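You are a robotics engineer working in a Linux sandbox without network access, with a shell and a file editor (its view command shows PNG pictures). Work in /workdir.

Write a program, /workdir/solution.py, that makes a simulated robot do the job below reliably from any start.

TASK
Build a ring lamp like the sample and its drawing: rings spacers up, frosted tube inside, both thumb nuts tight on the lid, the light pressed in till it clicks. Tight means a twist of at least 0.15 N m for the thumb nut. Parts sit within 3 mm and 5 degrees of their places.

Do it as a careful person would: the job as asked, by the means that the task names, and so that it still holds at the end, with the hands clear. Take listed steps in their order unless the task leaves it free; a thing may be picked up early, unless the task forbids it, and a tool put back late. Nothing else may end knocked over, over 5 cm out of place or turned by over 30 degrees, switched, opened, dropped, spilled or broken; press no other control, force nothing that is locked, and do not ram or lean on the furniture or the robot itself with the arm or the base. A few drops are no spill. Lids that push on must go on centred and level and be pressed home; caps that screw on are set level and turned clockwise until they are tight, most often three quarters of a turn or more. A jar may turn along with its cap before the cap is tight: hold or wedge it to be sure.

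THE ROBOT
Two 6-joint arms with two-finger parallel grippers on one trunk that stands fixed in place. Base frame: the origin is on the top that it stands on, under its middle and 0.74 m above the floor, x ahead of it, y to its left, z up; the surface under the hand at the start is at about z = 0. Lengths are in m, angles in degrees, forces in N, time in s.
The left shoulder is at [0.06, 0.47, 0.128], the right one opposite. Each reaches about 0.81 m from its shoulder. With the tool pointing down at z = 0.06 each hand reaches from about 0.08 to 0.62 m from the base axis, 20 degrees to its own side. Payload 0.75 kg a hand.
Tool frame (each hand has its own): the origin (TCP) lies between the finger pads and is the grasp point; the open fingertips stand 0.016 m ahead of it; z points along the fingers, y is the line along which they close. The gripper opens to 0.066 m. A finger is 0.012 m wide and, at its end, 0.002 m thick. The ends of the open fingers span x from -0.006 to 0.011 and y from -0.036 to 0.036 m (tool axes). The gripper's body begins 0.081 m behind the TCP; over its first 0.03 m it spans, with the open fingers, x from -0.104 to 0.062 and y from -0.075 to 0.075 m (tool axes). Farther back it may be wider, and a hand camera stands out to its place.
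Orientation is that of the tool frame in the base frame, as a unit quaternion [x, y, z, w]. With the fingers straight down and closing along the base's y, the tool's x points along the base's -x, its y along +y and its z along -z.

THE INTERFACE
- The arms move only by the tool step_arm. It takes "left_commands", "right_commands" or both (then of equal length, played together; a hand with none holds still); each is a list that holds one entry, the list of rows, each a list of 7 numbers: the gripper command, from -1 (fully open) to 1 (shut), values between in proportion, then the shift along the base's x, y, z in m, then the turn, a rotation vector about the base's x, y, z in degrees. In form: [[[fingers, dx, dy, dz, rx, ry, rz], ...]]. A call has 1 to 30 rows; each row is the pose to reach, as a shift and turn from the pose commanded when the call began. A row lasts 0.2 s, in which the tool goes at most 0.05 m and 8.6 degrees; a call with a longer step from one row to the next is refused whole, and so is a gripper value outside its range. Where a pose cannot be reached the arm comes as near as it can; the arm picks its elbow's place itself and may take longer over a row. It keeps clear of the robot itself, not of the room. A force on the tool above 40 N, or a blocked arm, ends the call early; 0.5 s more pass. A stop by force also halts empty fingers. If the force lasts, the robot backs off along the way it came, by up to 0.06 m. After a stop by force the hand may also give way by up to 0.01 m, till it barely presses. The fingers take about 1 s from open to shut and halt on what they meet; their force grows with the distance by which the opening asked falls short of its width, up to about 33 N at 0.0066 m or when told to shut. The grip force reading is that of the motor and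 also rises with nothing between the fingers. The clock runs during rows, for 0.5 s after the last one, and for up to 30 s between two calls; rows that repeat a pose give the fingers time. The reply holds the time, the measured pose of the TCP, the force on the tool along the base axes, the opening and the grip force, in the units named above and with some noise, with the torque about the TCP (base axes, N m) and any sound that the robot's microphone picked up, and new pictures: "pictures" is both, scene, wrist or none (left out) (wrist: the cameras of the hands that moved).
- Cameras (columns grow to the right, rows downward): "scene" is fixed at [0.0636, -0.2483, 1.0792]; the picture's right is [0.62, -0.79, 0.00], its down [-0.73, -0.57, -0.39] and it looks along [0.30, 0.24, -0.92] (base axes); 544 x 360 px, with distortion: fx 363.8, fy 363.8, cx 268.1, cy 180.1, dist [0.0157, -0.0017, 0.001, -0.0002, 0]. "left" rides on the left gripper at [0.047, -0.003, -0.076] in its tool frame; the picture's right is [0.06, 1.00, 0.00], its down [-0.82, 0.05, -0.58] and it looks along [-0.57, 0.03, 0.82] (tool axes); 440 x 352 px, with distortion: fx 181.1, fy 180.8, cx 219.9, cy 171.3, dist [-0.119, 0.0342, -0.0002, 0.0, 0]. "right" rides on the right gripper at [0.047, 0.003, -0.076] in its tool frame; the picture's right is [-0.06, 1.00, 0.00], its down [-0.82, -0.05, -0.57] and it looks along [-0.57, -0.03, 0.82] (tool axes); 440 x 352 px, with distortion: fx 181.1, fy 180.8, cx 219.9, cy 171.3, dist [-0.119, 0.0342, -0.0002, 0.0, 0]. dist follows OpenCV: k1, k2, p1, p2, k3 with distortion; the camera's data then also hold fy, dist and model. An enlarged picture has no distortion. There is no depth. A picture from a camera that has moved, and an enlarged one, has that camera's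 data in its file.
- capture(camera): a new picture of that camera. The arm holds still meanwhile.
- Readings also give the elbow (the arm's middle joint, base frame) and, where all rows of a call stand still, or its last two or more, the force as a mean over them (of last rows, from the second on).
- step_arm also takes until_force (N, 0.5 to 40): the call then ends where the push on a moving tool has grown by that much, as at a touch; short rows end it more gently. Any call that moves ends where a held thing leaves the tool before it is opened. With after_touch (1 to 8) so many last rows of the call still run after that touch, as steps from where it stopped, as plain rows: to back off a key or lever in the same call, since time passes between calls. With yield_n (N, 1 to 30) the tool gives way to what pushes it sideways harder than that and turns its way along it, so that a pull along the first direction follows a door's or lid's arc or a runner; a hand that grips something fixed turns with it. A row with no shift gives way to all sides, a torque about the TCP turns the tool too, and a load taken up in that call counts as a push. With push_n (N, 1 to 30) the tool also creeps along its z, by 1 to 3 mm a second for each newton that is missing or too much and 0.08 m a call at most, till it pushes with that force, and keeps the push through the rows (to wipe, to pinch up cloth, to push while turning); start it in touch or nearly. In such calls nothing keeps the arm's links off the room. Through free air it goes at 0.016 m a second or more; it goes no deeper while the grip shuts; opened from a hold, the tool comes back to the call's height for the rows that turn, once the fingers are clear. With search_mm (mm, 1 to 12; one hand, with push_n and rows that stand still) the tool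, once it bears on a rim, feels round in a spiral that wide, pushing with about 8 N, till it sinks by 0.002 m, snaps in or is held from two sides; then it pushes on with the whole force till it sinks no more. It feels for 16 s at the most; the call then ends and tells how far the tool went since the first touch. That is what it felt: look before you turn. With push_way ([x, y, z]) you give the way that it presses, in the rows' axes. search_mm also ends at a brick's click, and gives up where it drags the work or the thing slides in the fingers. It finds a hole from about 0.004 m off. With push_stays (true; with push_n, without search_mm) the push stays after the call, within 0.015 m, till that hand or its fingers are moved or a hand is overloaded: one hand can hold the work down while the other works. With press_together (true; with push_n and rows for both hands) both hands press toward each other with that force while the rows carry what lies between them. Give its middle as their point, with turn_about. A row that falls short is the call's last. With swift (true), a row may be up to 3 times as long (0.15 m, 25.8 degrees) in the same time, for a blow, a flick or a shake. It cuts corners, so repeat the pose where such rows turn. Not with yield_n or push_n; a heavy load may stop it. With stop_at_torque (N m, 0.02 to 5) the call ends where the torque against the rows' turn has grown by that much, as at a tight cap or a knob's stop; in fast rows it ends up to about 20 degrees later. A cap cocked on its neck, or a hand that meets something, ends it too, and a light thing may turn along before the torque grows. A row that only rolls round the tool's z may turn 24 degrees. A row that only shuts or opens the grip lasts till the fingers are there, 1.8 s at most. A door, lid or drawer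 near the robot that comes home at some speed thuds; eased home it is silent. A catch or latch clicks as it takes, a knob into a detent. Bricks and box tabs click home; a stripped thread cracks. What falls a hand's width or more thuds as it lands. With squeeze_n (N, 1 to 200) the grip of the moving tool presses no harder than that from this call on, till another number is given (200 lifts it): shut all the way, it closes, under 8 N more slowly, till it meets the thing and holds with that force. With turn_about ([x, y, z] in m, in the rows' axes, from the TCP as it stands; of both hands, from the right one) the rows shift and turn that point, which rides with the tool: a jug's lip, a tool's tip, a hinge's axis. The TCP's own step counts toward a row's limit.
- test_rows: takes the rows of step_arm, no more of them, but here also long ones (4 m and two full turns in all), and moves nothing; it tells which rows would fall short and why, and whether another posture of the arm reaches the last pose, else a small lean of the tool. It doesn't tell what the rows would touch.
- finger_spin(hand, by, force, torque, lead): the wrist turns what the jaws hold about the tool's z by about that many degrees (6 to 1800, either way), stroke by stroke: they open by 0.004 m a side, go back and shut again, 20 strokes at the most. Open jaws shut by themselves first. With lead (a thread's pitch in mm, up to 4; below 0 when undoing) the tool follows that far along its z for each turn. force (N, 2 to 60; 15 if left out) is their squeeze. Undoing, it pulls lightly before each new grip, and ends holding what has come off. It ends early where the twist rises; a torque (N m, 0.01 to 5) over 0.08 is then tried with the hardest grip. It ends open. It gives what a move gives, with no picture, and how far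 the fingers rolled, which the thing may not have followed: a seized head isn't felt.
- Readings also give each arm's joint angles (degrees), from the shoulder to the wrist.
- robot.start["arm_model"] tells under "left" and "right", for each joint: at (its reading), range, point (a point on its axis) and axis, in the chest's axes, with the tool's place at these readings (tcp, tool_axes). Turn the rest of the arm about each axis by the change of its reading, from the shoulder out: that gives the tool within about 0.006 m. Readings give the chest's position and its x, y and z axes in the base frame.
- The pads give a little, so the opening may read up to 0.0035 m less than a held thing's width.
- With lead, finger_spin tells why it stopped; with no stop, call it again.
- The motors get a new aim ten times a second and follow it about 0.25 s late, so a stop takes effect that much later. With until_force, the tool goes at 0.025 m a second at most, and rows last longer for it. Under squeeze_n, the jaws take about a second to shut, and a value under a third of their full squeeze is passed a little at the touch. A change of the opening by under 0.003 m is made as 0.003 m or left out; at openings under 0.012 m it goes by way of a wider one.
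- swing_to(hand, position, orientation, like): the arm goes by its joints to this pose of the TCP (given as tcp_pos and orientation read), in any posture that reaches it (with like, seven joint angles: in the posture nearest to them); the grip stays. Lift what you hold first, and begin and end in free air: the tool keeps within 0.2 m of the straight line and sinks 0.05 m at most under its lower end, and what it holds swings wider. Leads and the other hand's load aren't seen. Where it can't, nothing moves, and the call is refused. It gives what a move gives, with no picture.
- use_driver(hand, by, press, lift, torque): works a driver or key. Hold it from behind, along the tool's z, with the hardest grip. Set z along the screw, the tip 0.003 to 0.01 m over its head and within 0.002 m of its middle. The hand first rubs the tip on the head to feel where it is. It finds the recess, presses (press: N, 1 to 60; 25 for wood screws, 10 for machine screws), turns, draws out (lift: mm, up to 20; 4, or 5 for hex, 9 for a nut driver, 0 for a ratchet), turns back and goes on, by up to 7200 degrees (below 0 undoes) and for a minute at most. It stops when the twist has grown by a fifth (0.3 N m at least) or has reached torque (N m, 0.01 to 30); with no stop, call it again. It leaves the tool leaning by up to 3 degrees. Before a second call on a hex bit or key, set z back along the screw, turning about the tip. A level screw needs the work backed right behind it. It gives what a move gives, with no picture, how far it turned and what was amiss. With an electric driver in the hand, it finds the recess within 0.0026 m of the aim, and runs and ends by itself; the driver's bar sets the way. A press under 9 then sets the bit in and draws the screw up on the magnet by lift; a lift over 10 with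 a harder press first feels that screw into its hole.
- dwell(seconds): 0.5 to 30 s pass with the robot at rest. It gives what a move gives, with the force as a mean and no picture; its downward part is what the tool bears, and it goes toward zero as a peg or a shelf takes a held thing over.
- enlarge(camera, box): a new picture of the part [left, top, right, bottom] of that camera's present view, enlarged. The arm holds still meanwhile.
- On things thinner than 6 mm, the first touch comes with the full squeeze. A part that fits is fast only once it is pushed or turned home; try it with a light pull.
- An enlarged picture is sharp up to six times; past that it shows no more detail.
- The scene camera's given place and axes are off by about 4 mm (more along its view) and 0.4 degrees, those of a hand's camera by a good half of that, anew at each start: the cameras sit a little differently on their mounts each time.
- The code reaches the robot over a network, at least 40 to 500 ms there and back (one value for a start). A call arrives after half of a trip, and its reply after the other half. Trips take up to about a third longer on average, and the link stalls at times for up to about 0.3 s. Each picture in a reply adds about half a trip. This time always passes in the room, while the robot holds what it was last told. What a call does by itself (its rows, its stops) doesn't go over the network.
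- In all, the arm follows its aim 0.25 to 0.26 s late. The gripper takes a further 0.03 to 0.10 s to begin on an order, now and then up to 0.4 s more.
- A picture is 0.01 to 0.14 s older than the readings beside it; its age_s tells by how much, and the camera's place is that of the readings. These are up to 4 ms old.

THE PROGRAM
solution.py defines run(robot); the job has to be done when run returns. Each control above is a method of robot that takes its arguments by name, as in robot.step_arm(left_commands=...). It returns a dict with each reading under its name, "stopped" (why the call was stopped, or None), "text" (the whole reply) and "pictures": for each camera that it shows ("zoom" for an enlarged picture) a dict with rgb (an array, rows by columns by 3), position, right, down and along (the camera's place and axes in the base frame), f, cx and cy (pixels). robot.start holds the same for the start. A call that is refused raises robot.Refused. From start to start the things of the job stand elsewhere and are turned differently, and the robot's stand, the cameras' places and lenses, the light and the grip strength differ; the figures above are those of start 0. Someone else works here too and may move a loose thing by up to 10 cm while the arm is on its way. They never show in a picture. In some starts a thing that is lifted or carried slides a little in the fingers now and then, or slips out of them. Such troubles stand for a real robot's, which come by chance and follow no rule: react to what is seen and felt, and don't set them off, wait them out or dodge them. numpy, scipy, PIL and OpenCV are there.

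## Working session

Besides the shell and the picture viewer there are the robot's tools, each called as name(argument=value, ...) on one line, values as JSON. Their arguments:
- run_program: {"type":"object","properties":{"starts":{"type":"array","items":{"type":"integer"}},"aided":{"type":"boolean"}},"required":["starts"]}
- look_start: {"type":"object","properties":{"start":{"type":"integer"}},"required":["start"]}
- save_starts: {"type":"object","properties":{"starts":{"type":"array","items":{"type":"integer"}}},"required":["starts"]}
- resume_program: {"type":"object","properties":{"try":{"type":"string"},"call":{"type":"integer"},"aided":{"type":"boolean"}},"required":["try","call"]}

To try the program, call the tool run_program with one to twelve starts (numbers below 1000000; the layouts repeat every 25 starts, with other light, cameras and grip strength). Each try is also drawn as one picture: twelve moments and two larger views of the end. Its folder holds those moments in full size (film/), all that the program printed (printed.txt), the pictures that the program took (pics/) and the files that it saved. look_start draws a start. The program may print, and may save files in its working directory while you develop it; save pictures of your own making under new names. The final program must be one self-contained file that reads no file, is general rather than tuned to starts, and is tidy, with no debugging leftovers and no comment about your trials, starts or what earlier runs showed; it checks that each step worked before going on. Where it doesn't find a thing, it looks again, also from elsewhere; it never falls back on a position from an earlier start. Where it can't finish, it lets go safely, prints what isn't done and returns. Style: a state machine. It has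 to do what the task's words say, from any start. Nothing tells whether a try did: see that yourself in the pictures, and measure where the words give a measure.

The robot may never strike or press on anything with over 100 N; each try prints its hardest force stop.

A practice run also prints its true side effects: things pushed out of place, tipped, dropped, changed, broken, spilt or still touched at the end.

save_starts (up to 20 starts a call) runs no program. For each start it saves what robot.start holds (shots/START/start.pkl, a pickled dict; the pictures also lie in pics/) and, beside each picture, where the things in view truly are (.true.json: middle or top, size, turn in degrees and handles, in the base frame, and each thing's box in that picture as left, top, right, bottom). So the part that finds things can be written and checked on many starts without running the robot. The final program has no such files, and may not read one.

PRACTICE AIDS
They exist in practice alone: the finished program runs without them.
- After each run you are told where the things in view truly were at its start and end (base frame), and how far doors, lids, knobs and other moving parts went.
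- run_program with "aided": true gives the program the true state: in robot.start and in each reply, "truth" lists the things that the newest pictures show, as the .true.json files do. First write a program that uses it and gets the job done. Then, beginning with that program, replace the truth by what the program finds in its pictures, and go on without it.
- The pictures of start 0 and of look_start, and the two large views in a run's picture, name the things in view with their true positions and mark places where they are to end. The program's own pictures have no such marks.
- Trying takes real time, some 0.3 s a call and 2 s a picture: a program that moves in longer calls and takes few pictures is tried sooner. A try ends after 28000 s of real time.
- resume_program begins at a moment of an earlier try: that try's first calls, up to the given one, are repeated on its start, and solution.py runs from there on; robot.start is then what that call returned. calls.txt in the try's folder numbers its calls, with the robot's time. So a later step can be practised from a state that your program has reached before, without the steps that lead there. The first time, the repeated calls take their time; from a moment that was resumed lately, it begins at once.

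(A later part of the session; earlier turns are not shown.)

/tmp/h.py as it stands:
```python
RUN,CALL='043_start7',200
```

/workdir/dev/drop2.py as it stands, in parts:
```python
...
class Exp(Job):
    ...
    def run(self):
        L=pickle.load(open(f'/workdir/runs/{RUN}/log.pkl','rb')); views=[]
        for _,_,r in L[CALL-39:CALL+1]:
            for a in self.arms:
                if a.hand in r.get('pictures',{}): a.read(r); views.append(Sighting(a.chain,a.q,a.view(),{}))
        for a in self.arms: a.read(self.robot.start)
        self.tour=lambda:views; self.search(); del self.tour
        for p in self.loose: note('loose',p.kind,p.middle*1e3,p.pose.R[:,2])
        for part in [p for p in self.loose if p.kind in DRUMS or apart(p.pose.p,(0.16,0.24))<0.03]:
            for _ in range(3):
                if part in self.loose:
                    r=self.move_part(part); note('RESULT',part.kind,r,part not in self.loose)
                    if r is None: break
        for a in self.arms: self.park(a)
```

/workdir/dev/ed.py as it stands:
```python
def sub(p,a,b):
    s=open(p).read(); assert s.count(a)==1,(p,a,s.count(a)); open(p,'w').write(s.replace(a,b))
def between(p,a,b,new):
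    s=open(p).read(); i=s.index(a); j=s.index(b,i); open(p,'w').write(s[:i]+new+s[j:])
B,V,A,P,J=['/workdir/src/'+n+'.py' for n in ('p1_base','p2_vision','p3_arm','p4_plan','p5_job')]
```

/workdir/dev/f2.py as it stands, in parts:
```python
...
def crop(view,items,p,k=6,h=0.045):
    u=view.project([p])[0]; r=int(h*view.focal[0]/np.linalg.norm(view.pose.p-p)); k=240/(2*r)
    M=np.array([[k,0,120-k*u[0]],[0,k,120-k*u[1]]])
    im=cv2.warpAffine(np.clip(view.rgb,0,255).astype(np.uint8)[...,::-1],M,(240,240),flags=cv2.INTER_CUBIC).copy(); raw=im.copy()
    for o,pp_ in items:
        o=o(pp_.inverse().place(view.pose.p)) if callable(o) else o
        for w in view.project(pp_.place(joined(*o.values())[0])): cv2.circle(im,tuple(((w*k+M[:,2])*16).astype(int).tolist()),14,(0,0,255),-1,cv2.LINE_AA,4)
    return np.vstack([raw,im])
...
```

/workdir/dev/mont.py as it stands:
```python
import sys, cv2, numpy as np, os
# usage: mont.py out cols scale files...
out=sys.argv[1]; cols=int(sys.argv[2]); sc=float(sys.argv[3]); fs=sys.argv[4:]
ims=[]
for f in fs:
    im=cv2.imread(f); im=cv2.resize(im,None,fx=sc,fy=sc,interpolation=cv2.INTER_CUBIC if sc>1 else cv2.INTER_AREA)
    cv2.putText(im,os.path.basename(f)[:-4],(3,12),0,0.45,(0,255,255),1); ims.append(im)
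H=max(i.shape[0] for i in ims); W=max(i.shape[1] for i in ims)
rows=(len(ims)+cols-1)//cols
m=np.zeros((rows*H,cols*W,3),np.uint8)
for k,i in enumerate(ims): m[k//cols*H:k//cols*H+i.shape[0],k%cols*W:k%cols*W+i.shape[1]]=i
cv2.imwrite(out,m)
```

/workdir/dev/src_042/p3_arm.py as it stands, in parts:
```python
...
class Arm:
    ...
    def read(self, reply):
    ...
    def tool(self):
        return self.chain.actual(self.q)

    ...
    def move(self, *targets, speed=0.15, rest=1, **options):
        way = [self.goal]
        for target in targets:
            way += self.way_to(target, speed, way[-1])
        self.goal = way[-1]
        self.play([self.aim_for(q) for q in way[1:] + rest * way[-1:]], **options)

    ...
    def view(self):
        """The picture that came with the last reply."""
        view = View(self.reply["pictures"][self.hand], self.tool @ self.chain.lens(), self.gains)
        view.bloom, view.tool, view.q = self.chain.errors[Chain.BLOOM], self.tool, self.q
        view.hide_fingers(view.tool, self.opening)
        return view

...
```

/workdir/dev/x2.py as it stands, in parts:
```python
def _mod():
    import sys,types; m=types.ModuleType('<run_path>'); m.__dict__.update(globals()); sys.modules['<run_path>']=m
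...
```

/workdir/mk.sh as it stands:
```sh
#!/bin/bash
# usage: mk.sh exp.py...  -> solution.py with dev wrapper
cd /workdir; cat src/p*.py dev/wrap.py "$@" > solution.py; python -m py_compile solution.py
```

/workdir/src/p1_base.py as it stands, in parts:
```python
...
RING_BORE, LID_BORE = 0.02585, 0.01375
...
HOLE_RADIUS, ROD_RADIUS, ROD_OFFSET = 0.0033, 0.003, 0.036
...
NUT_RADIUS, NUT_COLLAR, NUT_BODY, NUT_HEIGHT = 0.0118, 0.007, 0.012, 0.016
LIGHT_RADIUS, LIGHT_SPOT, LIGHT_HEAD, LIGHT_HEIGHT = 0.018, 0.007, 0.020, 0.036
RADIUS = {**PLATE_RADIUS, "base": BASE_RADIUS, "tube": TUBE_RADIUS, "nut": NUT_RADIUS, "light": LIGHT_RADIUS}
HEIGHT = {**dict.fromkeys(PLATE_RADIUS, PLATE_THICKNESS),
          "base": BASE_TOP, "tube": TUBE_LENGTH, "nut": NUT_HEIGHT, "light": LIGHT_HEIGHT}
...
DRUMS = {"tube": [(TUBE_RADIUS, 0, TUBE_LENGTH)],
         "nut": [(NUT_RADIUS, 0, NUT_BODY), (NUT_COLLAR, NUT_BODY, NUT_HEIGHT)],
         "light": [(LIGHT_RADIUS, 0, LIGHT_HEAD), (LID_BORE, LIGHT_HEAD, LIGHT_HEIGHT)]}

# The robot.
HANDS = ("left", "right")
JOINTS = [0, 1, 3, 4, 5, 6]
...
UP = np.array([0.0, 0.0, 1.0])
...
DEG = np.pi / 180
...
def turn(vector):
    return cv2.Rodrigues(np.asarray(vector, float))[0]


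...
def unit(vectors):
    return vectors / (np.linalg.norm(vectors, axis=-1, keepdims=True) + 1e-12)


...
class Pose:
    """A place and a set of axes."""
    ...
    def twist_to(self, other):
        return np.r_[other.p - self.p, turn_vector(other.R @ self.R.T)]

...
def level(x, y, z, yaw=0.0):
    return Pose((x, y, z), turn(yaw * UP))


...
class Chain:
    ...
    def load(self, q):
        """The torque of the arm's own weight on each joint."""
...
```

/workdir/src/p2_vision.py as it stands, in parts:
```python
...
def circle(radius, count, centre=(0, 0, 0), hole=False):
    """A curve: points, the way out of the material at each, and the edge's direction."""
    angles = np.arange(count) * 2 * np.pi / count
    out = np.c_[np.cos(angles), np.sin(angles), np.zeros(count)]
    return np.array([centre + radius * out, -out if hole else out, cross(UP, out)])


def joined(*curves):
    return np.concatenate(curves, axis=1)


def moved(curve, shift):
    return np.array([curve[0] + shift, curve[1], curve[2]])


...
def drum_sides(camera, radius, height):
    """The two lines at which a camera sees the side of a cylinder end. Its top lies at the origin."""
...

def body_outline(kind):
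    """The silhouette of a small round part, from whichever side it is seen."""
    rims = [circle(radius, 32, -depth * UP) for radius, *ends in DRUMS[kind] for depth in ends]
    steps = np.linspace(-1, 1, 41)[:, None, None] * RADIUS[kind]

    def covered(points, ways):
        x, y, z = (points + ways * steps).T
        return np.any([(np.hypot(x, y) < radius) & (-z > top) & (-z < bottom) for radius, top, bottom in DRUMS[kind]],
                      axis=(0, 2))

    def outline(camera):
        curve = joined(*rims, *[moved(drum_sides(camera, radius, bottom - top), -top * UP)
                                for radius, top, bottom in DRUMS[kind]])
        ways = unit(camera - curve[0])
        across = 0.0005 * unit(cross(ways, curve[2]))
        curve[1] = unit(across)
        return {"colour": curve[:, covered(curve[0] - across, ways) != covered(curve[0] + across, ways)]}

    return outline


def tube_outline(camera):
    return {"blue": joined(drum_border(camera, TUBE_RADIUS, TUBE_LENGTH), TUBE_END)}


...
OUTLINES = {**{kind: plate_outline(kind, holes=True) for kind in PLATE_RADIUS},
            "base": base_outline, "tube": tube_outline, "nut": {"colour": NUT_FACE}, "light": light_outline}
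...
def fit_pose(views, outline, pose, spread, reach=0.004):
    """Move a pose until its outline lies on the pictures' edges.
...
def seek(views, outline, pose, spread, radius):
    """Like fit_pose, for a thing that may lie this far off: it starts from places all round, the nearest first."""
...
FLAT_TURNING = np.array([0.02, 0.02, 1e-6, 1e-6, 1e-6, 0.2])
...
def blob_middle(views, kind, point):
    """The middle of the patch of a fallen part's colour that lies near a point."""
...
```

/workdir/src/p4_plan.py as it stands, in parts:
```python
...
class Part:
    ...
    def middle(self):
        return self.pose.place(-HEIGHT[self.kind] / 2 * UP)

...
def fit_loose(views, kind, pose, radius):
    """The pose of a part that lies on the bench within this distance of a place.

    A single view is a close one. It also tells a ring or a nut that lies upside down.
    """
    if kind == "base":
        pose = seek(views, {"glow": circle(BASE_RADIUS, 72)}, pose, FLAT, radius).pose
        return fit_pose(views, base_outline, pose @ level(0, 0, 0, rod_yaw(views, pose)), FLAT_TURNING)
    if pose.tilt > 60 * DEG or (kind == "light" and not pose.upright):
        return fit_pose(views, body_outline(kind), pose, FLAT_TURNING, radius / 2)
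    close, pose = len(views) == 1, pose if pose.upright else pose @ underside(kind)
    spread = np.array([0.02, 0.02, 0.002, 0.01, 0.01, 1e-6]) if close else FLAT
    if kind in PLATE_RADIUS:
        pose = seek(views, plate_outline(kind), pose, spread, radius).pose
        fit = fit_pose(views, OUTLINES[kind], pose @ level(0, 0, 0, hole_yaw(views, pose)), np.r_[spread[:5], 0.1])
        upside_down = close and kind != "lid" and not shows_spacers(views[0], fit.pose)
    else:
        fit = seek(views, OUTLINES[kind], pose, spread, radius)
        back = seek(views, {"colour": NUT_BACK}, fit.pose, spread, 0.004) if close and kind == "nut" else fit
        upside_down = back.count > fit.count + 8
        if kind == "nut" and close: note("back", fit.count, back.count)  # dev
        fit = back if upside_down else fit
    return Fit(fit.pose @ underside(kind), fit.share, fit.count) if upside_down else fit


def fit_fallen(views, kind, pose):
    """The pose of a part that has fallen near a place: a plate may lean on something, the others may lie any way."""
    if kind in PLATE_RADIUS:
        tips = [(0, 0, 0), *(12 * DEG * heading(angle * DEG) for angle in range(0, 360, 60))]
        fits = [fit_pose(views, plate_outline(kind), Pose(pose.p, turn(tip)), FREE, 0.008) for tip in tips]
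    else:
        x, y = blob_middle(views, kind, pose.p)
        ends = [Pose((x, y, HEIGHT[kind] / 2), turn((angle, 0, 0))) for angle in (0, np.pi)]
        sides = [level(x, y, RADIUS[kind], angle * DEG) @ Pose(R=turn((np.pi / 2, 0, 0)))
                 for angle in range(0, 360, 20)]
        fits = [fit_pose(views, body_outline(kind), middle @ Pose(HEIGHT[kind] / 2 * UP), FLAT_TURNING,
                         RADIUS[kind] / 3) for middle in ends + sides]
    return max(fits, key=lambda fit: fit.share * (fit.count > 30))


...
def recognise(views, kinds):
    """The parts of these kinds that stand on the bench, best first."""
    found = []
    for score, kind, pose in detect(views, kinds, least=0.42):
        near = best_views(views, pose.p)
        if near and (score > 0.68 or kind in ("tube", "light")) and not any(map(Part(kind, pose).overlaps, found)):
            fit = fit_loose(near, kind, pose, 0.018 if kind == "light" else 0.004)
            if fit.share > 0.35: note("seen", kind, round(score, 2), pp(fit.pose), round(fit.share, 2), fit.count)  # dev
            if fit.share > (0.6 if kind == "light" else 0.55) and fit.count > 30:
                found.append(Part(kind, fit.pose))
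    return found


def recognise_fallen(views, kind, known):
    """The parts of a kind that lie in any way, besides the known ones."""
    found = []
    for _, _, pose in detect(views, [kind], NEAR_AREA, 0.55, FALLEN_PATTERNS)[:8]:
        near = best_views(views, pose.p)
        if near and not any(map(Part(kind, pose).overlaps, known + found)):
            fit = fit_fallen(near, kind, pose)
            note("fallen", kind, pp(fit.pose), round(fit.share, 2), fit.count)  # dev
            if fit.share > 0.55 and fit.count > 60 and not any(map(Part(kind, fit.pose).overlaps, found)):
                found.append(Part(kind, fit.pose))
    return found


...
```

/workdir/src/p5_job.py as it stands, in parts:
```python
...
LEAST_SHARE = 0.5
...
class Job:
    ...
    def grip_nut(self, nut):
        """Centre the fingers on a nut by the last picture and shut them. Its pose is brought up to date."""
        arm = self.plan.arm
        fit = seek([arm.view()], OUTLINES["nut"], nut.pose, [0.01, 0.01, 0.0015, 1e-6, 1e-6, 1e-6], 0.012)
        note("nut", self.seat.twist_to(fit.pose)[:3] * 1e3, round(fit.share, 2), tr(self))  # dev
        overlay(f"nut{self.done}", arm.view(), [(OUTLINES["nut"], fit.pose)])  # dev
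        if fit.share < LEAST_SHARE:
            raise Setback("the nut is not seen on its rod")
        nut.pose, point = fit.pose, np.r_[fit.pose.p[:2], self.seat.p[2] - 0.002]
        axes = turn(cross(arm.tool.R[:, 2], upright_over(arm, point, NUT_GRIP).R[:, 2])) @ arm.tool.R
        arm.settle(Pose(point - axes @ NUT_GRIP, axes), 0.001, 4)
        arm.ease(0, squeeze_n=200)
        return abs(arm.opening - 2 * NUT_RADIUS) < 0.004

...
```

View /workdir/out/m.png

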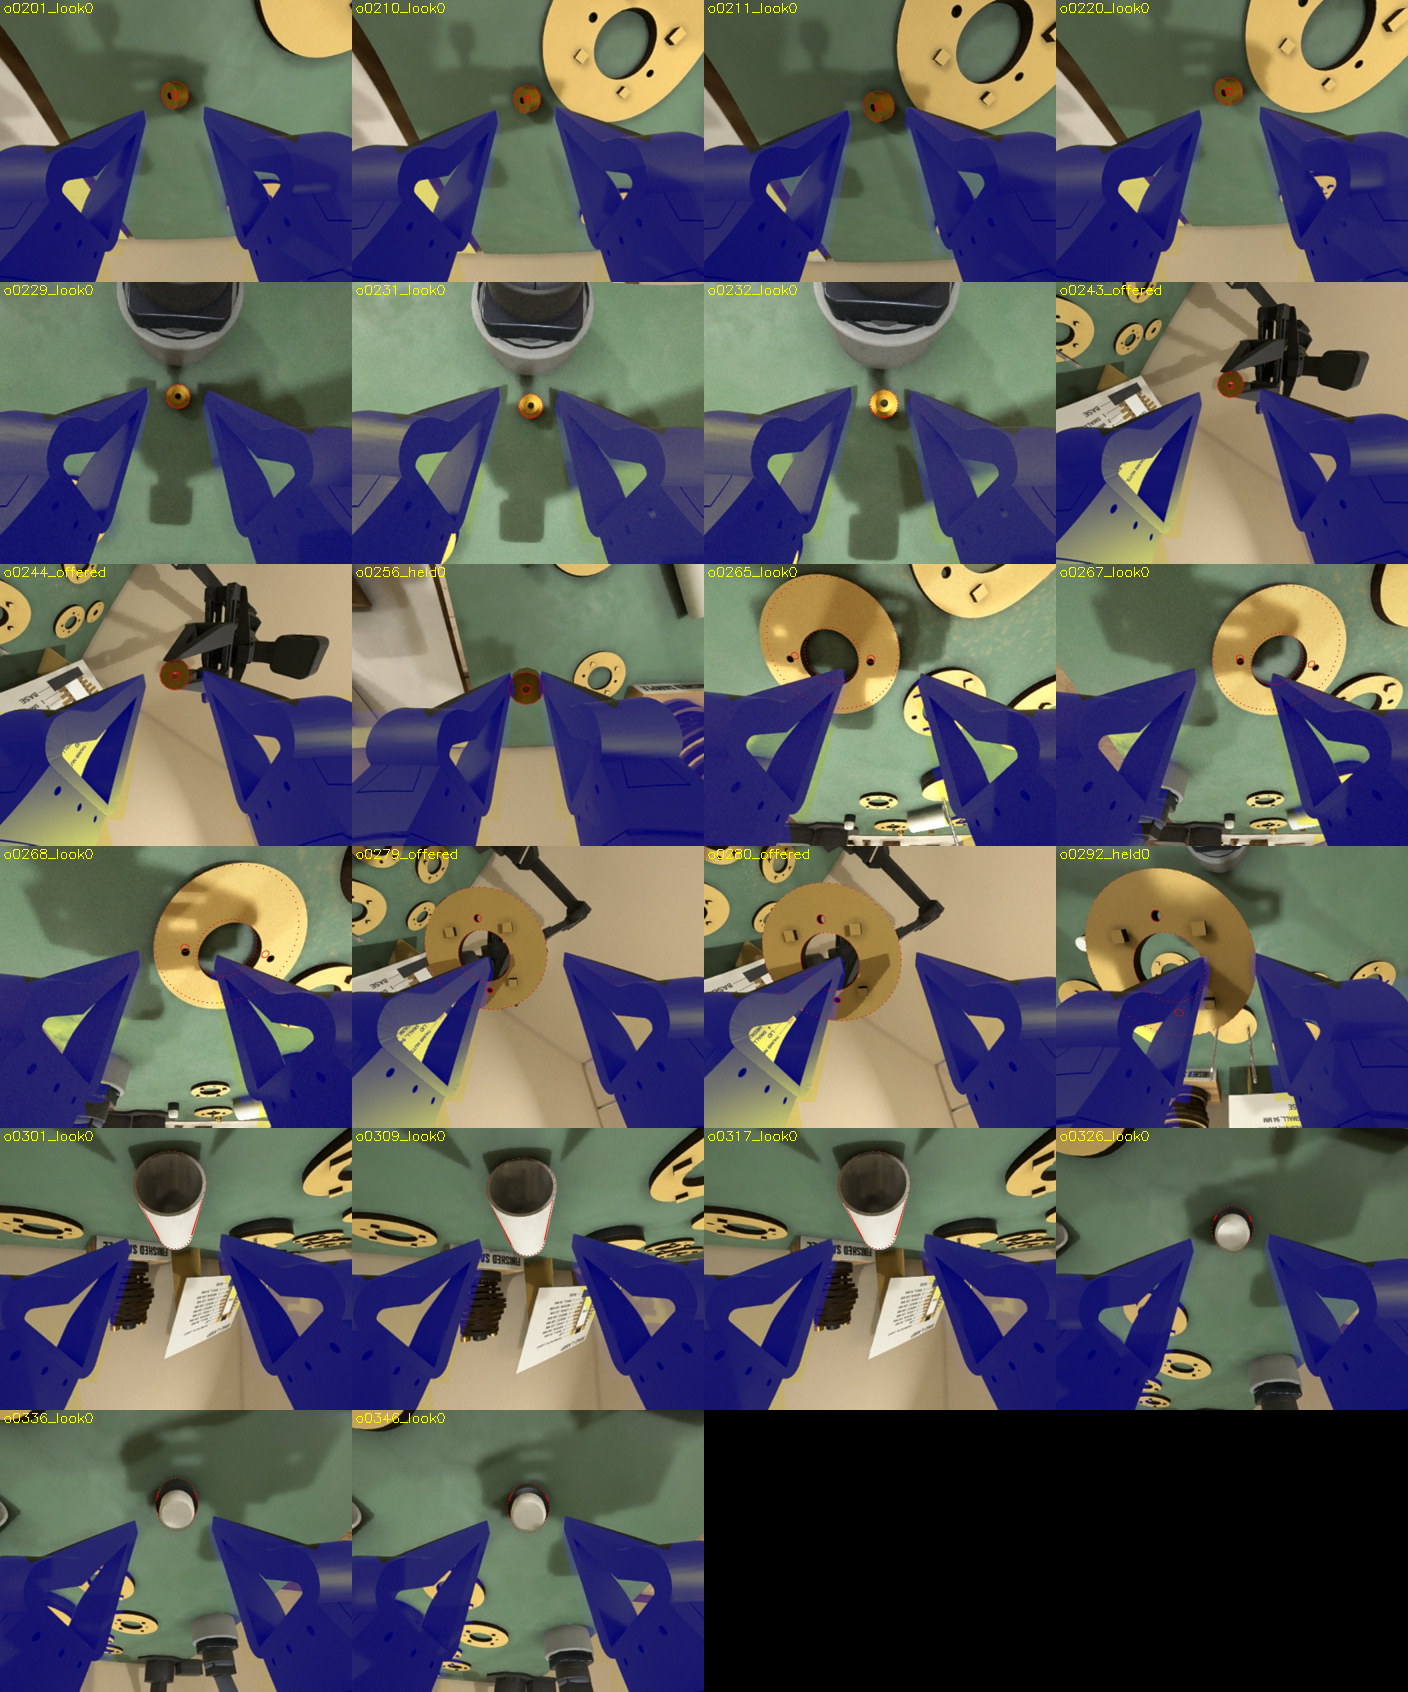

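```bash
cd /workdir && grep -h "seen nut" runs/0{3[4-9],4[0-4]}_*/notes.txt | awk '{print $(NF-1)}' | sort | uniq -c | tr '\n' ';'; echo; grep -h "seen nut" runs/044_start7/notes.txt; cat > /tmp/e.py <<'E'
exec(open('/workdir/dev/ed.py').read())
between(V,'def body_outline(kind):','def tube_outline(camera):','''def body_outline(kind):
    """All edges of a small round part that show, from whichever side it is seen."""
    rims = [circle(radius, 32, -depth * UP) for radius, *ends in DRUMS[kind] for depth in ends]

    def outline(camera):
        curve = joined(*rims, *[moved(drum_sides(camera, radius, bottom - top), -top * UP)
                                for radius, top, bottom in DRUMS[kind]])
        x, y, z = (curve[0] + unit(camera - curve[0]) * np.linspace(0, 0.03, 25)[:, None, None]).T
        hidden = [(np.hypot(x, y) < radius - 0.0002) & (-z > top + 0.0002) & (-z < bottom - 0.0002)
                  for radius, top, bottom in DRUMS[kind]]
        return {"colour": curve[:, ~np.any(hidden, axis=(0, 2))]}

    return outline


''')
sub(B,'(NUT_COLLAR, NUT_BODY, NUT_HEIGHT)],','(NUT_COLLAR, NUT_BODY, NUT_HEIGHT), (ROD_RADIUS, 0, NUT_HEIGHT)],')
sub(B,'(LID_BORE, LIGHT_HEAD, LIGHT_HEIGHT)]}','(LID_BORE, LIGHT_HEAD, LIGHT_HEIGHT), (LIGHT_SPOT, 0, 0.001)]}')
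between(P,'''        x, y = blob_middle(views, kind, pose.p)''','''    return max(fits, key=lambda fit: fit.share''','''        x, y = blob_middle(views, kind, pose.p)
        middles = [level(x, y, height, angle * DEG) @ Pose(R=turn((tilt * DEG, 0, 0)))
                   for tilt, height in RESTS[kind] for angle in range(0, 360, 20 if tilt % 180 else 360)]
        fits = [fit_pose(views, body_outline(kind), middle @ Pose(HEIGHT[kind] / 2 * UP), FLAT_TURNING,
                         RADIUS[kind] / 3) for middle in middles]
''')
sub(B,'''
# The robot.''','''# The ways in which they come to rest: the tilt in degrees, and the height of the middle.
RESTS = {kind: [(0, HEIGHT[kind] / 2), (90, RADIUS[kind])] for kind in DRUMS}
RESTS["nut"] += [(180, NUT_HEIGHT / 2), (40, 0.0106)]
RESTS["light"] += [(180, LIGHT_HEIGHT / 2)]

# The robot.''')
sub(P,'''    if pose.tilt > 60 * DEG or (kind == "light" and not pose.upright):''','''    if kind in DRUMS and not pose.upright and (kind == "light" or pose.tilt > 30 * DEG):''')
E
python /tmp/e.py; cat > dev/f7.py <<'E'
import sys; sys.argv=['x']; exec(open('/workdir/dev/f2.py').read())
import pickle; _mod(); cases=pickle.load(open('out/cases.pkl','rb')); F={}
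for run,kind,p,st,near in cases:
    f=fit_fallen(near,kind,Pose(p)); print(run,kind,st,f.pose.R[:,2],round(f.share,2),f.count); F[run,kind,st]=f.pose
L=load('044_start7'); j=ck('043_start7',200); a=j.arms[1]; rows=[]
tube=Pose((.32744,-.23546,.0239),turn(np.array([84.15,-37.71,-37.71])*DEG))
for ks,kind,pose in (((1,10,11,20),'nut',F['043_start7','nut','up']),((101,109,117),'tube',tube),((126,136,146),'light',F['043_start7','light','inv'])):
    for k in ks:
        a.read(L[k][2]); v=a.view(); f=fit_loose([v],kind,pose,0.008); print(kind,pose.twist_to(f.pose)*U,round(f.share,2),f.count)
        rows.append(crop(v,[(body_outline(kind),f.pose)],f.pose.p,h=RADIUS[kind]*2.5))
cv2.imwrite('out/m.png',cv2.resize(np.hstack(rows),None,fx=.75,fy=.75,interpolation=cv2.INTER_AREA))
E
python dev/f7.py
```

```text
      1 0.25;      1 0.35;      1 0.38;      1 0.39;      1 0.42;      1 0.45;      2 0.48;      1 0.56;      1 0.62;      1 0.73;      1 0.75;      2 0.83;      1 0.84;      3 0.86;      4 0.87;      6 0.88;      8 0.89;     34 0.9;     39 0.91;     36 0.92;     34 0.93;     20 0.94;     10 0.95;      1 0.98;
    seen nut 0.95 [ 331.17 -451.16   16.  ] [0. 0. 0.] 0.62 189
    seen nut 0.95 [83.9   5.67 16.  ] [ 0. -0.  0.] 0.56 203
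043_start1 nut lying [ 0.95  0.31 -0.  ] 0.57 348
043_start1 nut inv [-0.  0.  1.] 0.74 326
043_start7 nut up [-0.05 -0.64  0.77] 0.78 296
043_start7 nut inv [-0.  0.  1.] 0.61 268
043_start7 light inv [-0.  0. -1.] 0.56 296
040_start17 nut lying [ 0.96 -0.27 -0.  ] 0.47 308
040_start17 light up [ 0. -0.  1.] 0.67 356
037_start8 nut up [ 0. -0.  1.] 0.78 332
037_start8 nut up [-0.  0.  1.] 0.86 373
037_start8 light up [-0.  0.  1.] 0.82 344
037_start15 nut up [0. 0. 1.] 0.89 327
037_start15 nut up [0. 0. 1.] 0.82 330
037_start15 light up [ 0. -0.  1.] 0.76 377
042_start24 nut up [ 0. -0.  1.] 0.85 318
042_start24 nut up [-0. -0.  1.] 0.85 371
042_start24 light up [ 0. -0.  1.] 0.64 273
043_start3 nut up [ 0. -0.  1.] 0.81 356
043_start3 nut up [ 0. -0.  1.] 0.78 346
043_start3 light up [-0. -0.  1.] 0.76 419
nut [-0.14 -0.01 -0.    0.   -0.   -6.42] 0.6 53
nut [-0.01 -0.26 -0.    0.   -0.   -5.78] 0.61 54
nut [-0.07  0.07 -0.    0.   -0.   -7.11] 0.62 55
nut [ 0.    0.13 -0.    0.   -0.   -0.59] 0.57 51
tube [ 0.38  0.61  0.   -0.    0.    0.06] 0.75 89
tube [ 0.65  0.42  0.    0.   -0.    0.16] 0.76 90
tube [ 0.63  0.71  0.    0.   -0.    0.06] 0.7 83
light [ 0.51 -0.19 -0.    0.    0.   -0.  ] 0.57 59
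light [ 0.47 -0.2  -0.    0.   -0.    0.  ] 0.49 51
light [ 0.2   0.22 -0.    0.   -0.    0.  ] 0.5 51
```

View /workdir/out/m.png

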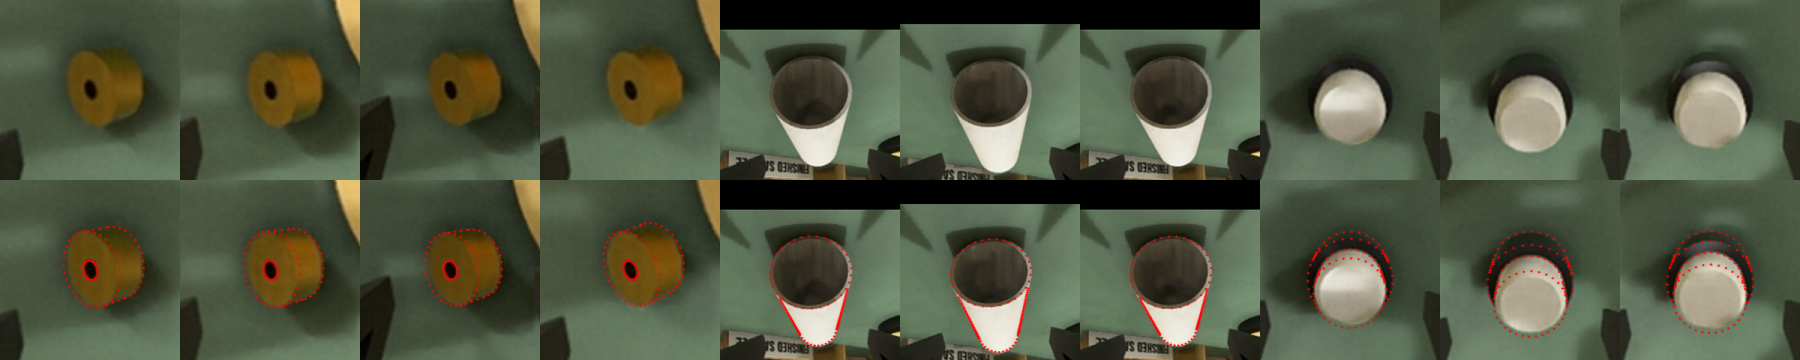

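```bash
cd /workdir && cat > /tmp/e.py <<'E'
exec(open('/workdir/dev/ed.py').read())
sub(P,'back.count > fit.count + 8','back.count > fit.count + 12')
sub(P,'''fit.share > (0.6 if kind == "light" else 0.55) and fit.count > 30''','''fit.share > {"nut": 0.68, "light": 0.6}.get(kind, 0.55) and fit.count > 30''')
sub(P,'if fit.share > 0.55 and fit.count > 60 and not any','if fit.share > 0.42 and fit.count > 60 and not any')
sub(J,'''            if fit.share < LEAST_SHARE:
                arm.move(*source.way)''','''            if fit.share < (LEAST_SHARE if pose.upright else 0.35):
                arm.move(*source.way)''')
E
python /tmp/e.py; sed -i 's/ or apart(p.pose.p,(0.16,0.24))<0.03\]/ and p.pose.p[0]>0.1]/' dev/drop2.py; ./mk.sh dev/x2.py /tmp/h.py dev/drop2.py
```

```text
(no output)
```

resume_program(try="043_start7", call=200, aided=true)

```text
start 7: the program ran to its end; ended at 973 s after 61 calls; force stops 0; side effects: none; picture: runs/045_start7/film.png
truly, at the start (base frame, m): lamp base middle [0.36, 0.002, 0.078], turned -98.0 degrees; frosted tube middle [0.361, -0.486, 0.055], turned -116.0 degrees; lamp lid middle [0.406, 0.506, 0.005], turned 4.0 degrees; small lamp ring middle [0.227, -0.118, 0.007], turned -91.0 degrees; medium lamp ring middle [0.275, 0.33, 0.007], turned -130.0 degrees; large lamp ring middle [0.438, -0.176, 0.007], turned -94.0 degrees; widest lamp ring middle [0.442, 0.174, 0.007], turned 10.0 degrees; widest lamp ring middle [0.239, -0.327, 0.007], turned -126.0 degrees; large lamp ring middle [0.451, 0.389, 0.007], turned -30.0 degrees; medium lamp ring middle [0.535, -0.319, 0.007], turned -102.0 degrees; small lamp ring middle [0.287, 0.183, 0.007], turned -155.0 degrees; thumb nut middle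 [0.252, 0.088, 0.008], turned -113.0 degrees; thumb nut middle [0.215, 0.029, 0.008], turned -113.0 degrees; lamp light middle [0.49, -0.023, 0.018], turned -99.0 degrees
truly, at the end (base frame, m): 
Setback: the light is not where it was
Setback: the light is not where it was
Setback: the light is not where it was
cpu 82
```

```bash
cd /workdir; cut -c1-200 runs/045_start7/notes.txt | grep -v '^    seen\|fallen\|loose [smlw][meai][ardd]'; python dev/mont.py out/m.png 5 0.35 runs/045_start7/o*.jpg
```

```text
    loose tube [ 368.3  -198.87   23.9 ] [-0.75 -0.67 -0.  ]
    loose nut [ 331.55 -450.04   10.6 ] [-0.05 -0.64  0.77]
    loose nut [80.37  3.7   8.  ] [-0.  0.  1.]
    loose light [ 142.18 -270.     18.  ] [-0.  0. -1.]
    plan right tube [ 327.23 -235.45   23.9 ] [-0.75 -0.67 -0.  ] | [ 0.    7.06 -1.89] [ 104.09 -104.09   37.89] False 0.6012841382353027
[200] t=769 step 0 pick
    before [ 0.69  0.8   0.    0.   -0.    0.22] 0.72 85
    before [ 0.43  0.51  0.    0.   -0.   -0.34] 0.72 83
    opening 0.0461 0.0478 [ 0.03 -0.75 -0.18  0.02 -0.24  0.04]
[208] t=821 step 0 shift
    foot 0.92
    in hand [-0.01 -0.04  2.36 -0.14 -0.78  0.01] 0.97 64
    RESULT tube choose True
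    plan right nut [ 331.13 -455.16   16.73] [-0.05 -0.64  0.77] | [0.  2.5 2.5] [ 127.28 -127.28   -0.  ] False 0.1725913730189034
[216] t=848 step 0 pick
    before [ 0.3   0.12 -0.    0.   -0.    0.84] 0.67 59
    before [ 0.03 -0.11 -0.    0.   -0.    0.28] 0.7 62
    opening 0.0212 0.0236 [ 0.13 -0.03  0.61 -0.13 -0.25  0.27]
[224] t=869 step 0 shift
    in hand [ 2.58  1.91 -5.91 -0.    0.   -0.  ] 0.85 39
    RESULT nut choose True
    plan right light [ 142.18 -270.     -0.  ] [-0.  0. -1.] | [  0.    -3.19 -19.46] [-3.93  3.93 89.94] True 1.0500225325998187
[232] t=893 step 0 pick
    before [-0.17 -0.71  0.    0.    0.   -0.  ] 0.0 0
    SETBACK the light is not where it was
[234] t=905 step 0 recover
    RESULT light search False
    plan right light [ 142.18 -270.     -0.  ] [-0.  0. -1.] | [  0.    -1.79 -19.46] [ 3.93 -3.93 89.94] True 1.3876831087448318
[241] t=918 step 0 pick
    before [ 0.36 -0.16  0.   -0.    0.   -0.  ] 0.0 0
    SETBACK the light is not where it was
[244] t=932 step 0 recover
    RESULT light search False
    plan right light [ 142.18 -270.     -0.  ] [-0.  0. -1.] | [  0.   -2.5 -19. ] [-0.  0. 90.] True 1.6930771570010377
[251] t=945 step 0 pick
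    before [0. 0. 0. 0. 0. 0.] 0.0 0
    SETBACK the light is not where it was
[254] t=960 step 0 recover
    RESULT light search False
```

View /workdir/runs/045_start7/film.png

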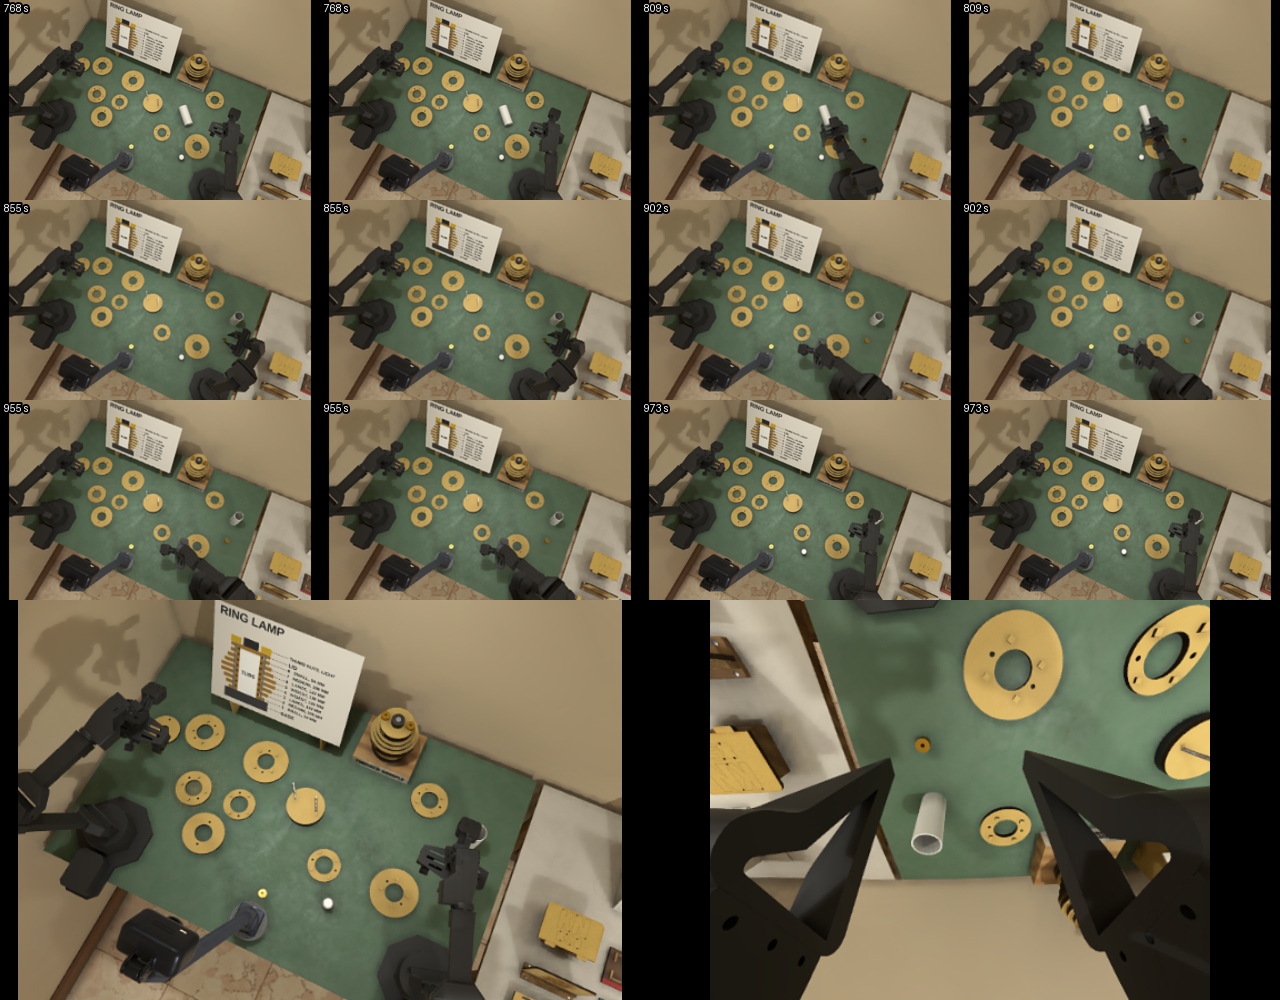

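View /workdir/out/m.png

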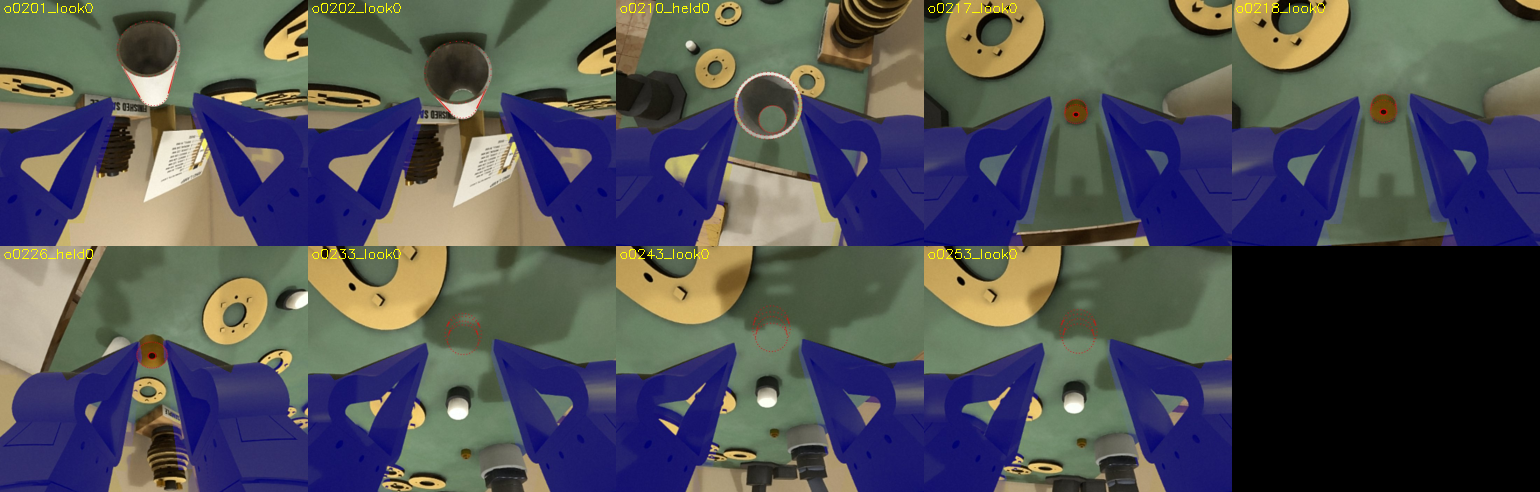

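```bash
cd /workdir && cat > dev/n1.py <<'E'
import sys; sys.argv=['x']; exec(open('/workdir/dev/f2.py').read())
import glob,re,pickle
rows=[]
for d in sorted(glob.glob('runs/03[3-9]_*')+glob.glob('runs/04[0-2]_*')):
    run=d[5:]
    if not os.path.exists(d+'/notes.txt') or not os.path.exists(d+'/log.pkl'): continue
    txt=open(d+'/notes.txt').read(); off=int(re.match(r'\[(\d+)\]',txt)[1])
    ms=list(re.finditer(r'\[(\d+)\] t=\d+ step (?:10|11) bring\n',txt))
    if not ms: continue
    L=load(run)
    for m in ms:
        n=int(m[1])
        try: j=ck(run,n)
        except Exception as e: continue
        a=j.plan.arm
        for k in range(n+1-off,n+5-off):
            r=L[k][2]
            if a.hand in r.get('pictures',{}): break
        a.read(r); v=a.view(); pose=v.tool@j.held
        t=[t for t in r.get('truth',[]) if 'nut' in t['name'] and t['centre'][2]>0.165]
        if not t: continue
        tz=t[0]['centre'][2]+0.008
        rows.append((run,n,v,pose,tz)); v.layers={}
_mod(); pickle.dump(rows,open('out/nuts.pkl','wb')); print(len(rows))
E
python dev/n1.py; cat > dev/n2.py <<'E'
import sys; sys.argv=['x']; exec(open('/workdir/dev/f2.py').read())
import pickle; _mod(); rows=pickle.load(open('out/nuts.pkl','rb'))
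for run,n,v,pose,tz in rows:
    e=1e-6
    top=seek([v],OUTLINES['nut'],pose,[.01,.01,.005,e,e,e],.008); kept=seek([v],OUTLINES['nut'],pose,[.01,.01,.0005,e,e,e],.008)
    ray=kept.pose.p-v.pose.p; ray/=-ray[2]; d=kept.pose.p-pose.p; t=-(d[:2]@ray[:2])/(ray[:2]@ray[:2])
    print(f'{run:12s} {n:4d} true dz {1e3*(tz-pose.p[2]):5.1f} | free {1e3*(top.pose.p-pose.p)[2]:5.1f} {top.share:.2f} | kept {1e3*d[2]:5.1f} {kept.share:.2f} | sight {1e3*(d[2]-t):5.1f} slope {np.hypot(*ray[:2]):.2f} | tool',v.tool.R.T@d*1e3)
E
python dev/n2.py
```

```text
Traceback (most recent call last):
  File "/workdir/dev/n1.py", line 19, in <module>
    a.read(r); v=a.view(); pose=v.tool@j.held
                 ~~~~~~^^
  File "<string>", line 915, in view
KeyError: 'right'
Traceback (most recent call last):
  File "/workdir/dev/n2.py", line 2, in <module>
    import pickle; _mod(); rows=pickle.load(open('out/nuts.pkl','rb'))
                                            ~~~~^^^^^^^^^^^^^^^^^^^^^
FileNotFoundError: [Errno 2] No such file or directory: 'out/nuts.pkl'
```

```bash
cd /workdir && sed -i 's/^        a.read(r); v=a.view(); pose=v.tool@j.held/        if a.hand not in r.get("pictures",{}): continue\n&/' dev/n1.py && python dev/n1.py && python dev/n2.py
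```

```text
55
034_start5    495 true dz  -1.3 | free   0.5 0.81 | kept  -0.0 0.87 | sight   4.4 slope 0.25 | tool [-1.09  0.03 -0.29]
035_start5    542 true dz   1.7 | free   8.6 0.64 | kept   0.1 0.42 | sight   5.1 slope 0.38 | tool [-1.91 -0.2  -0.38]
036_start0    406 true dz  -0.5 | free   0.1 0.81 | kept   0.0 0.81 | sight  -0.0 slope 0.74 | tool [ 0.05 -0.03 -0.04]
036_start0    619 true dz  -0.3 | free   0.5 0.87 | kept   0.1 0.81 | sight  -0.1 slope 0.69 | tool [ 0.13  0.01 -0.16]
036_start4    256 true dz   1.0 | free   1.5 0.85 | kept   0.6 0.83 | sight   0.3 slope 0.74 | tool [ 0.12  0.08 -0.57]
036_start4    364 true dz   0.9 | free   0.9 0.79 | kept   0.3 0.85 | sight   0.8 slope 0.88 | tool [-0.5  -0.03 -0.19]
036_start6    340 true dz   0.4 | free   0.6 0.91 | kept   0.2 0.83 | sight  -0.2 slope 0.59 | tool [ 0.22  0.01 -0.18]
036_start6    443 true dz  -0.1 | free   0.2 0.88 | kept   0.0 0.85 | sight   0.0 slope 0.90 | tool [ 0.    0.09 -0.04]
036_start7    351 true dz   0.0 | free  -0.1 0.85 | kept  -0.1 0.83 | sight  -0.2 slope 0.72 | tool [0.08 0.02 0.05]
036_start7    461 true dz  -0.1 | free   0.1 0.85 | kept   0.1 0.87 | sight  -0.5 slope 0.74 | tool [ 0.39  0.02 -0.1 ]
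037_start10   355 true dz   0.0 | free  -0.3 0.85 | kept  -0.1 0.91 | sight   0.1 slope 0.58 | tool [-0.12 -0.08  0.11]
037_start10   471 true dz  -0.5 | free   0.5 0.83 | kept  -0.0 0.79 | sight   1.3 slope 0.16 | tool [-0.22 -0.11 -0.08]
037_start13   270 true dz   0.9 | free   0.3 0.87 | kept   0.1 0.83 | sight   0.6 slope 0.60 | tool [-0.3   0.   -0.11]
037_start13   383 true dz  -0.5 | free   0.0 0.94 | kept  -0.0 0.96 | sight   3.1 slope 0.14 | tool [-0.42 -0.07 -0.14]
037_start3    287 true dz   0.2 | free   0.6 0.83 | kept   0.2 0.83 | sight   1.4 slope 0.62 | tool [-0.73  0.03 -0.23]
037_start3    398 true dz   0.1 | free  -1.2 0.68 | kept  -0.3 0.74 | sight  -0.8 slope 0.47 | tool [ 0.23 -0.    0.28]
037_start4    361 true dz   0.1 | free   0.3 0.96 | kept   0.1 0.87 | sight  -0.7 slope 0.61 | tool [ 0.48 -0.05 -0.13]
037_start4    472 true dz  -0.4 | free  -1.3 0.74 | kept  -0.2 0.70 | sight  -0.1 slope 0.37 | tool [-0.1   0.05  0.23]
037_start6    402 true dz  -0.3 | free   0.0 0.87 | kept   0.0 0.89 | sight  -0.1 slope 0.60 | tool [ 0.06 -0.06 -0.04]
037_start6    510 true dz   0.6 | free   0.0 0.76 | kept   0.1 0.72 | sight   0.0 slope 0.34 | tool [ 0.03  0.13 -0.07]
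037_start7    424 true dz  -0.3 | free  -1.6 0.67 | kept  -0.2 0.65 | sight  -0.7 slope 0.46 | tool [ 0.23 -0.01  0.19]
037_start7    542 true dz  -0.3 | free  -1.7 0.65 | kept  -0.2 0.72 | sight   0.1 slope 0.45 | tool [-0.12 -0.26  0.21]
038_start10   332 true dz   0.2 | free  -0.2 0.79 | kept  -0.1 0.85 | sight   0.3 slope 0.58 | tool [-0.26 -0.12  0.1 ]
038_start10   435 true dz  -0.1 | free  -0.1 0.80 | kept  -0.2 0.87 | sight   2.4 slope 0.26 | tool [-0.71 -0.15 -0.02]
038_start12   403 true dz   0.5 | free  -1.4 0.50 | kept  -0.0 0.61 | sight   1.4 slope 0.47 | tool [-0.65  0.11 -0.03]
038_start12   550 true dz  -0.3 | free  -0.6 0.73 | kept  -0.1 0.73 | sight   0.4 slope 0.47 | tool [-0.26  0.07  0.12]
038_start14   366 true dz   0.2 | free  -0.3 0.73 | kept   0.0 0.66 | sight  -0.2 slope 0.36 | tool [ 0.06 -0.21 -0.01]
038_start14   933 true dz  -0.6 | free  -0.4 0.85 | kept  -0.1 0.85 | sight  -0.3 slope 0.17 | tool [ 0.   -0.03  0.12]
038_start15   290 true dz   0.4 | free   0.5 0.83 | kept   0.1 0.79 | sight   0.2 slope 0.22 | tool [ 0.01 -0.08 -0.1 ]
038_start15   386 true dz  -0.7 | free   1.3 0.78 | kept   0.3 0.83 | sight   2.2 slope 0.23 | tool [-0.35 -0.01 -0.36]
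038_start15   495 true dz  -0.1 | free   0.4 0.74 | kept   0.1 0.80 | sight   0.4 slope 0.26 | tool [-0.03  0.06 -0.16]
038_start16   292 true dz  -0.3 | free   0.6 0.85 | kept   0.2 0.83 | sight   0.1 slope 0.58 | tool [ 0.07  0.01 -0.25]
038_start16   412 true dz   0.8 | free   1.2 0.82 | kept   0.4 0.87 | sight  -0.1 slope 0.34 | tool [ 0.24  0.09 -0.34]
038_start17   286 true dz   0.2 | free   0.3 0.85 | kept   0.2 0.83 | sight  -0.4 slope 0.60 | tool [ 0.34 -0.11 -0.22]
038_start17   433 true dz   0.5 | free  -0.3 0.72 | kept  -0.1 0.79 | sight  -0.8 slope 0.27 | tool [0.18 0.06 0.11]
038_start23   394 true dz  -0.1 | free  -0.5 0.83 | kept  -0.2 0.87 | sight  -0.3 slope 0.58 | tool [ 0.02 -0.16  0.21]
038_start23   544 true dz   0.2 | free  -0.0 0.81 | kept   0.0 0.79 | sight  -0.1 slope 0.35 | tool [ 0.06 -0.07 -0.01]
038_start8    366 true dz  -0.1 | free   0.2 0.83 | kept   0.1 0.80 | sight   0.2 slope 0.58 | tool [-0.06 -0.04 -0.05]
038_start8    492 true dz   0.4 | free  -0.8 0.70 | kept  -0.2 0.74 | sight   0.1 slope 0.36 | tool [-0.15 -0.02  0.2 ]
040_start17   403 true dz   0.8 | free   0.4 0.72 | kept   0.1 0.72 | sight   0.6 slope 0.18 | tool [-0.08 -0.14 -0.09]
041_start17   464 true dz   0.9 | free   0.9 0.93 | kept   0.4 0.87 | sight   2.4 slope 0.16 | tool [-0.2  -0.03 -0.45]
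042_start11   289 true dz   0.4 | free  -0.1 0.93 | kept  -0.0 0.93 | sight   0.3 slope 0.59 | tool [-0.18 -0.07  0.04]
042_start11   457 true dz  -0.1 | free  -0.4 0.76 | kept   0.0 0.80 | sight   0.2 slope 0.35 | tool [-0.07  0.06 -0.03]
042_start18   352 true dz  -0.8 | free  -0.1 0.74 | kept  -0.1 0.85 | sight   0.3 slope 0.82 | tool [-0.36 -0.09  0.19]
042_start18   515 true dz  -0.6 | free  -4.5 0.64 | kept  -0.1 0.52 | sight   0.4 slope 0.29 | tool [-0.14  0.03  0.02]
042_start19   281 true dz   0.3 | free   0.3 0.91 | kept   0.1 0.91 | sight  -0.6 slope 0.56 | tool [ 0.4  -0.1  -0.14]
042_start19   435 true dz  -0.4 | free  -1.1 0.84 | kept  -0.1 0.78 | sight  -0.2 slope 0.45 | tool [ 0.04 -0.12  0.07]
042_start20   293 true dz  -0.3 | free  -0.2 0.98 | kept  -0.1 0.93 | sight   0.1 slope 0.59 | tool [-0.09 -0.03  0.07]
042_start20   443 true dz   0.6 | free   1.6 0.77 | kept   0.2 0.73 | sight  -0.2 slope 0.24 | tool [ 0.12 -0.2  -0.15]
042_start21   274 true dz   0.4 | free   1.2 0.82 | kept   0.2 0.78 | sight   0.7 slope 0.46 | tool [-0.24 -0.21 -0.21]
042_start21   449 true dz   0.0 | free  -0.8 0.84 | kept  -0.1 0.87 | sight  -0.0 slope 0.37 | tool [-0.06  0.11  0.13]
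042_start22   413 true dz  -0.4 | free   0.3 0.83 | kept   0.1 0.83 | sight   0.4 slope 0.57 | tool [-0.19  0.03 -0.1 ]
042_start22   586 true dz   0.3 | free   0.0 0.81 | kept   0.0 0.77 | sight   0.3 slope 0.86 | tool [-0.21 -0.06  0.01]
042_start9    282 true dz  -0.2 | free   0.0 0.93 | kept   0.0 0.89 | sight  -0.1 slope 0.56 | tool [ 0.07  0.02 -0.02]
042_start9    447 true dz   1.0 | free   0.8 0.91 | kept   0.2 0.89 | sight   1.8 slope 0.17 | tool [-0.19  0.12 -0.28]
```

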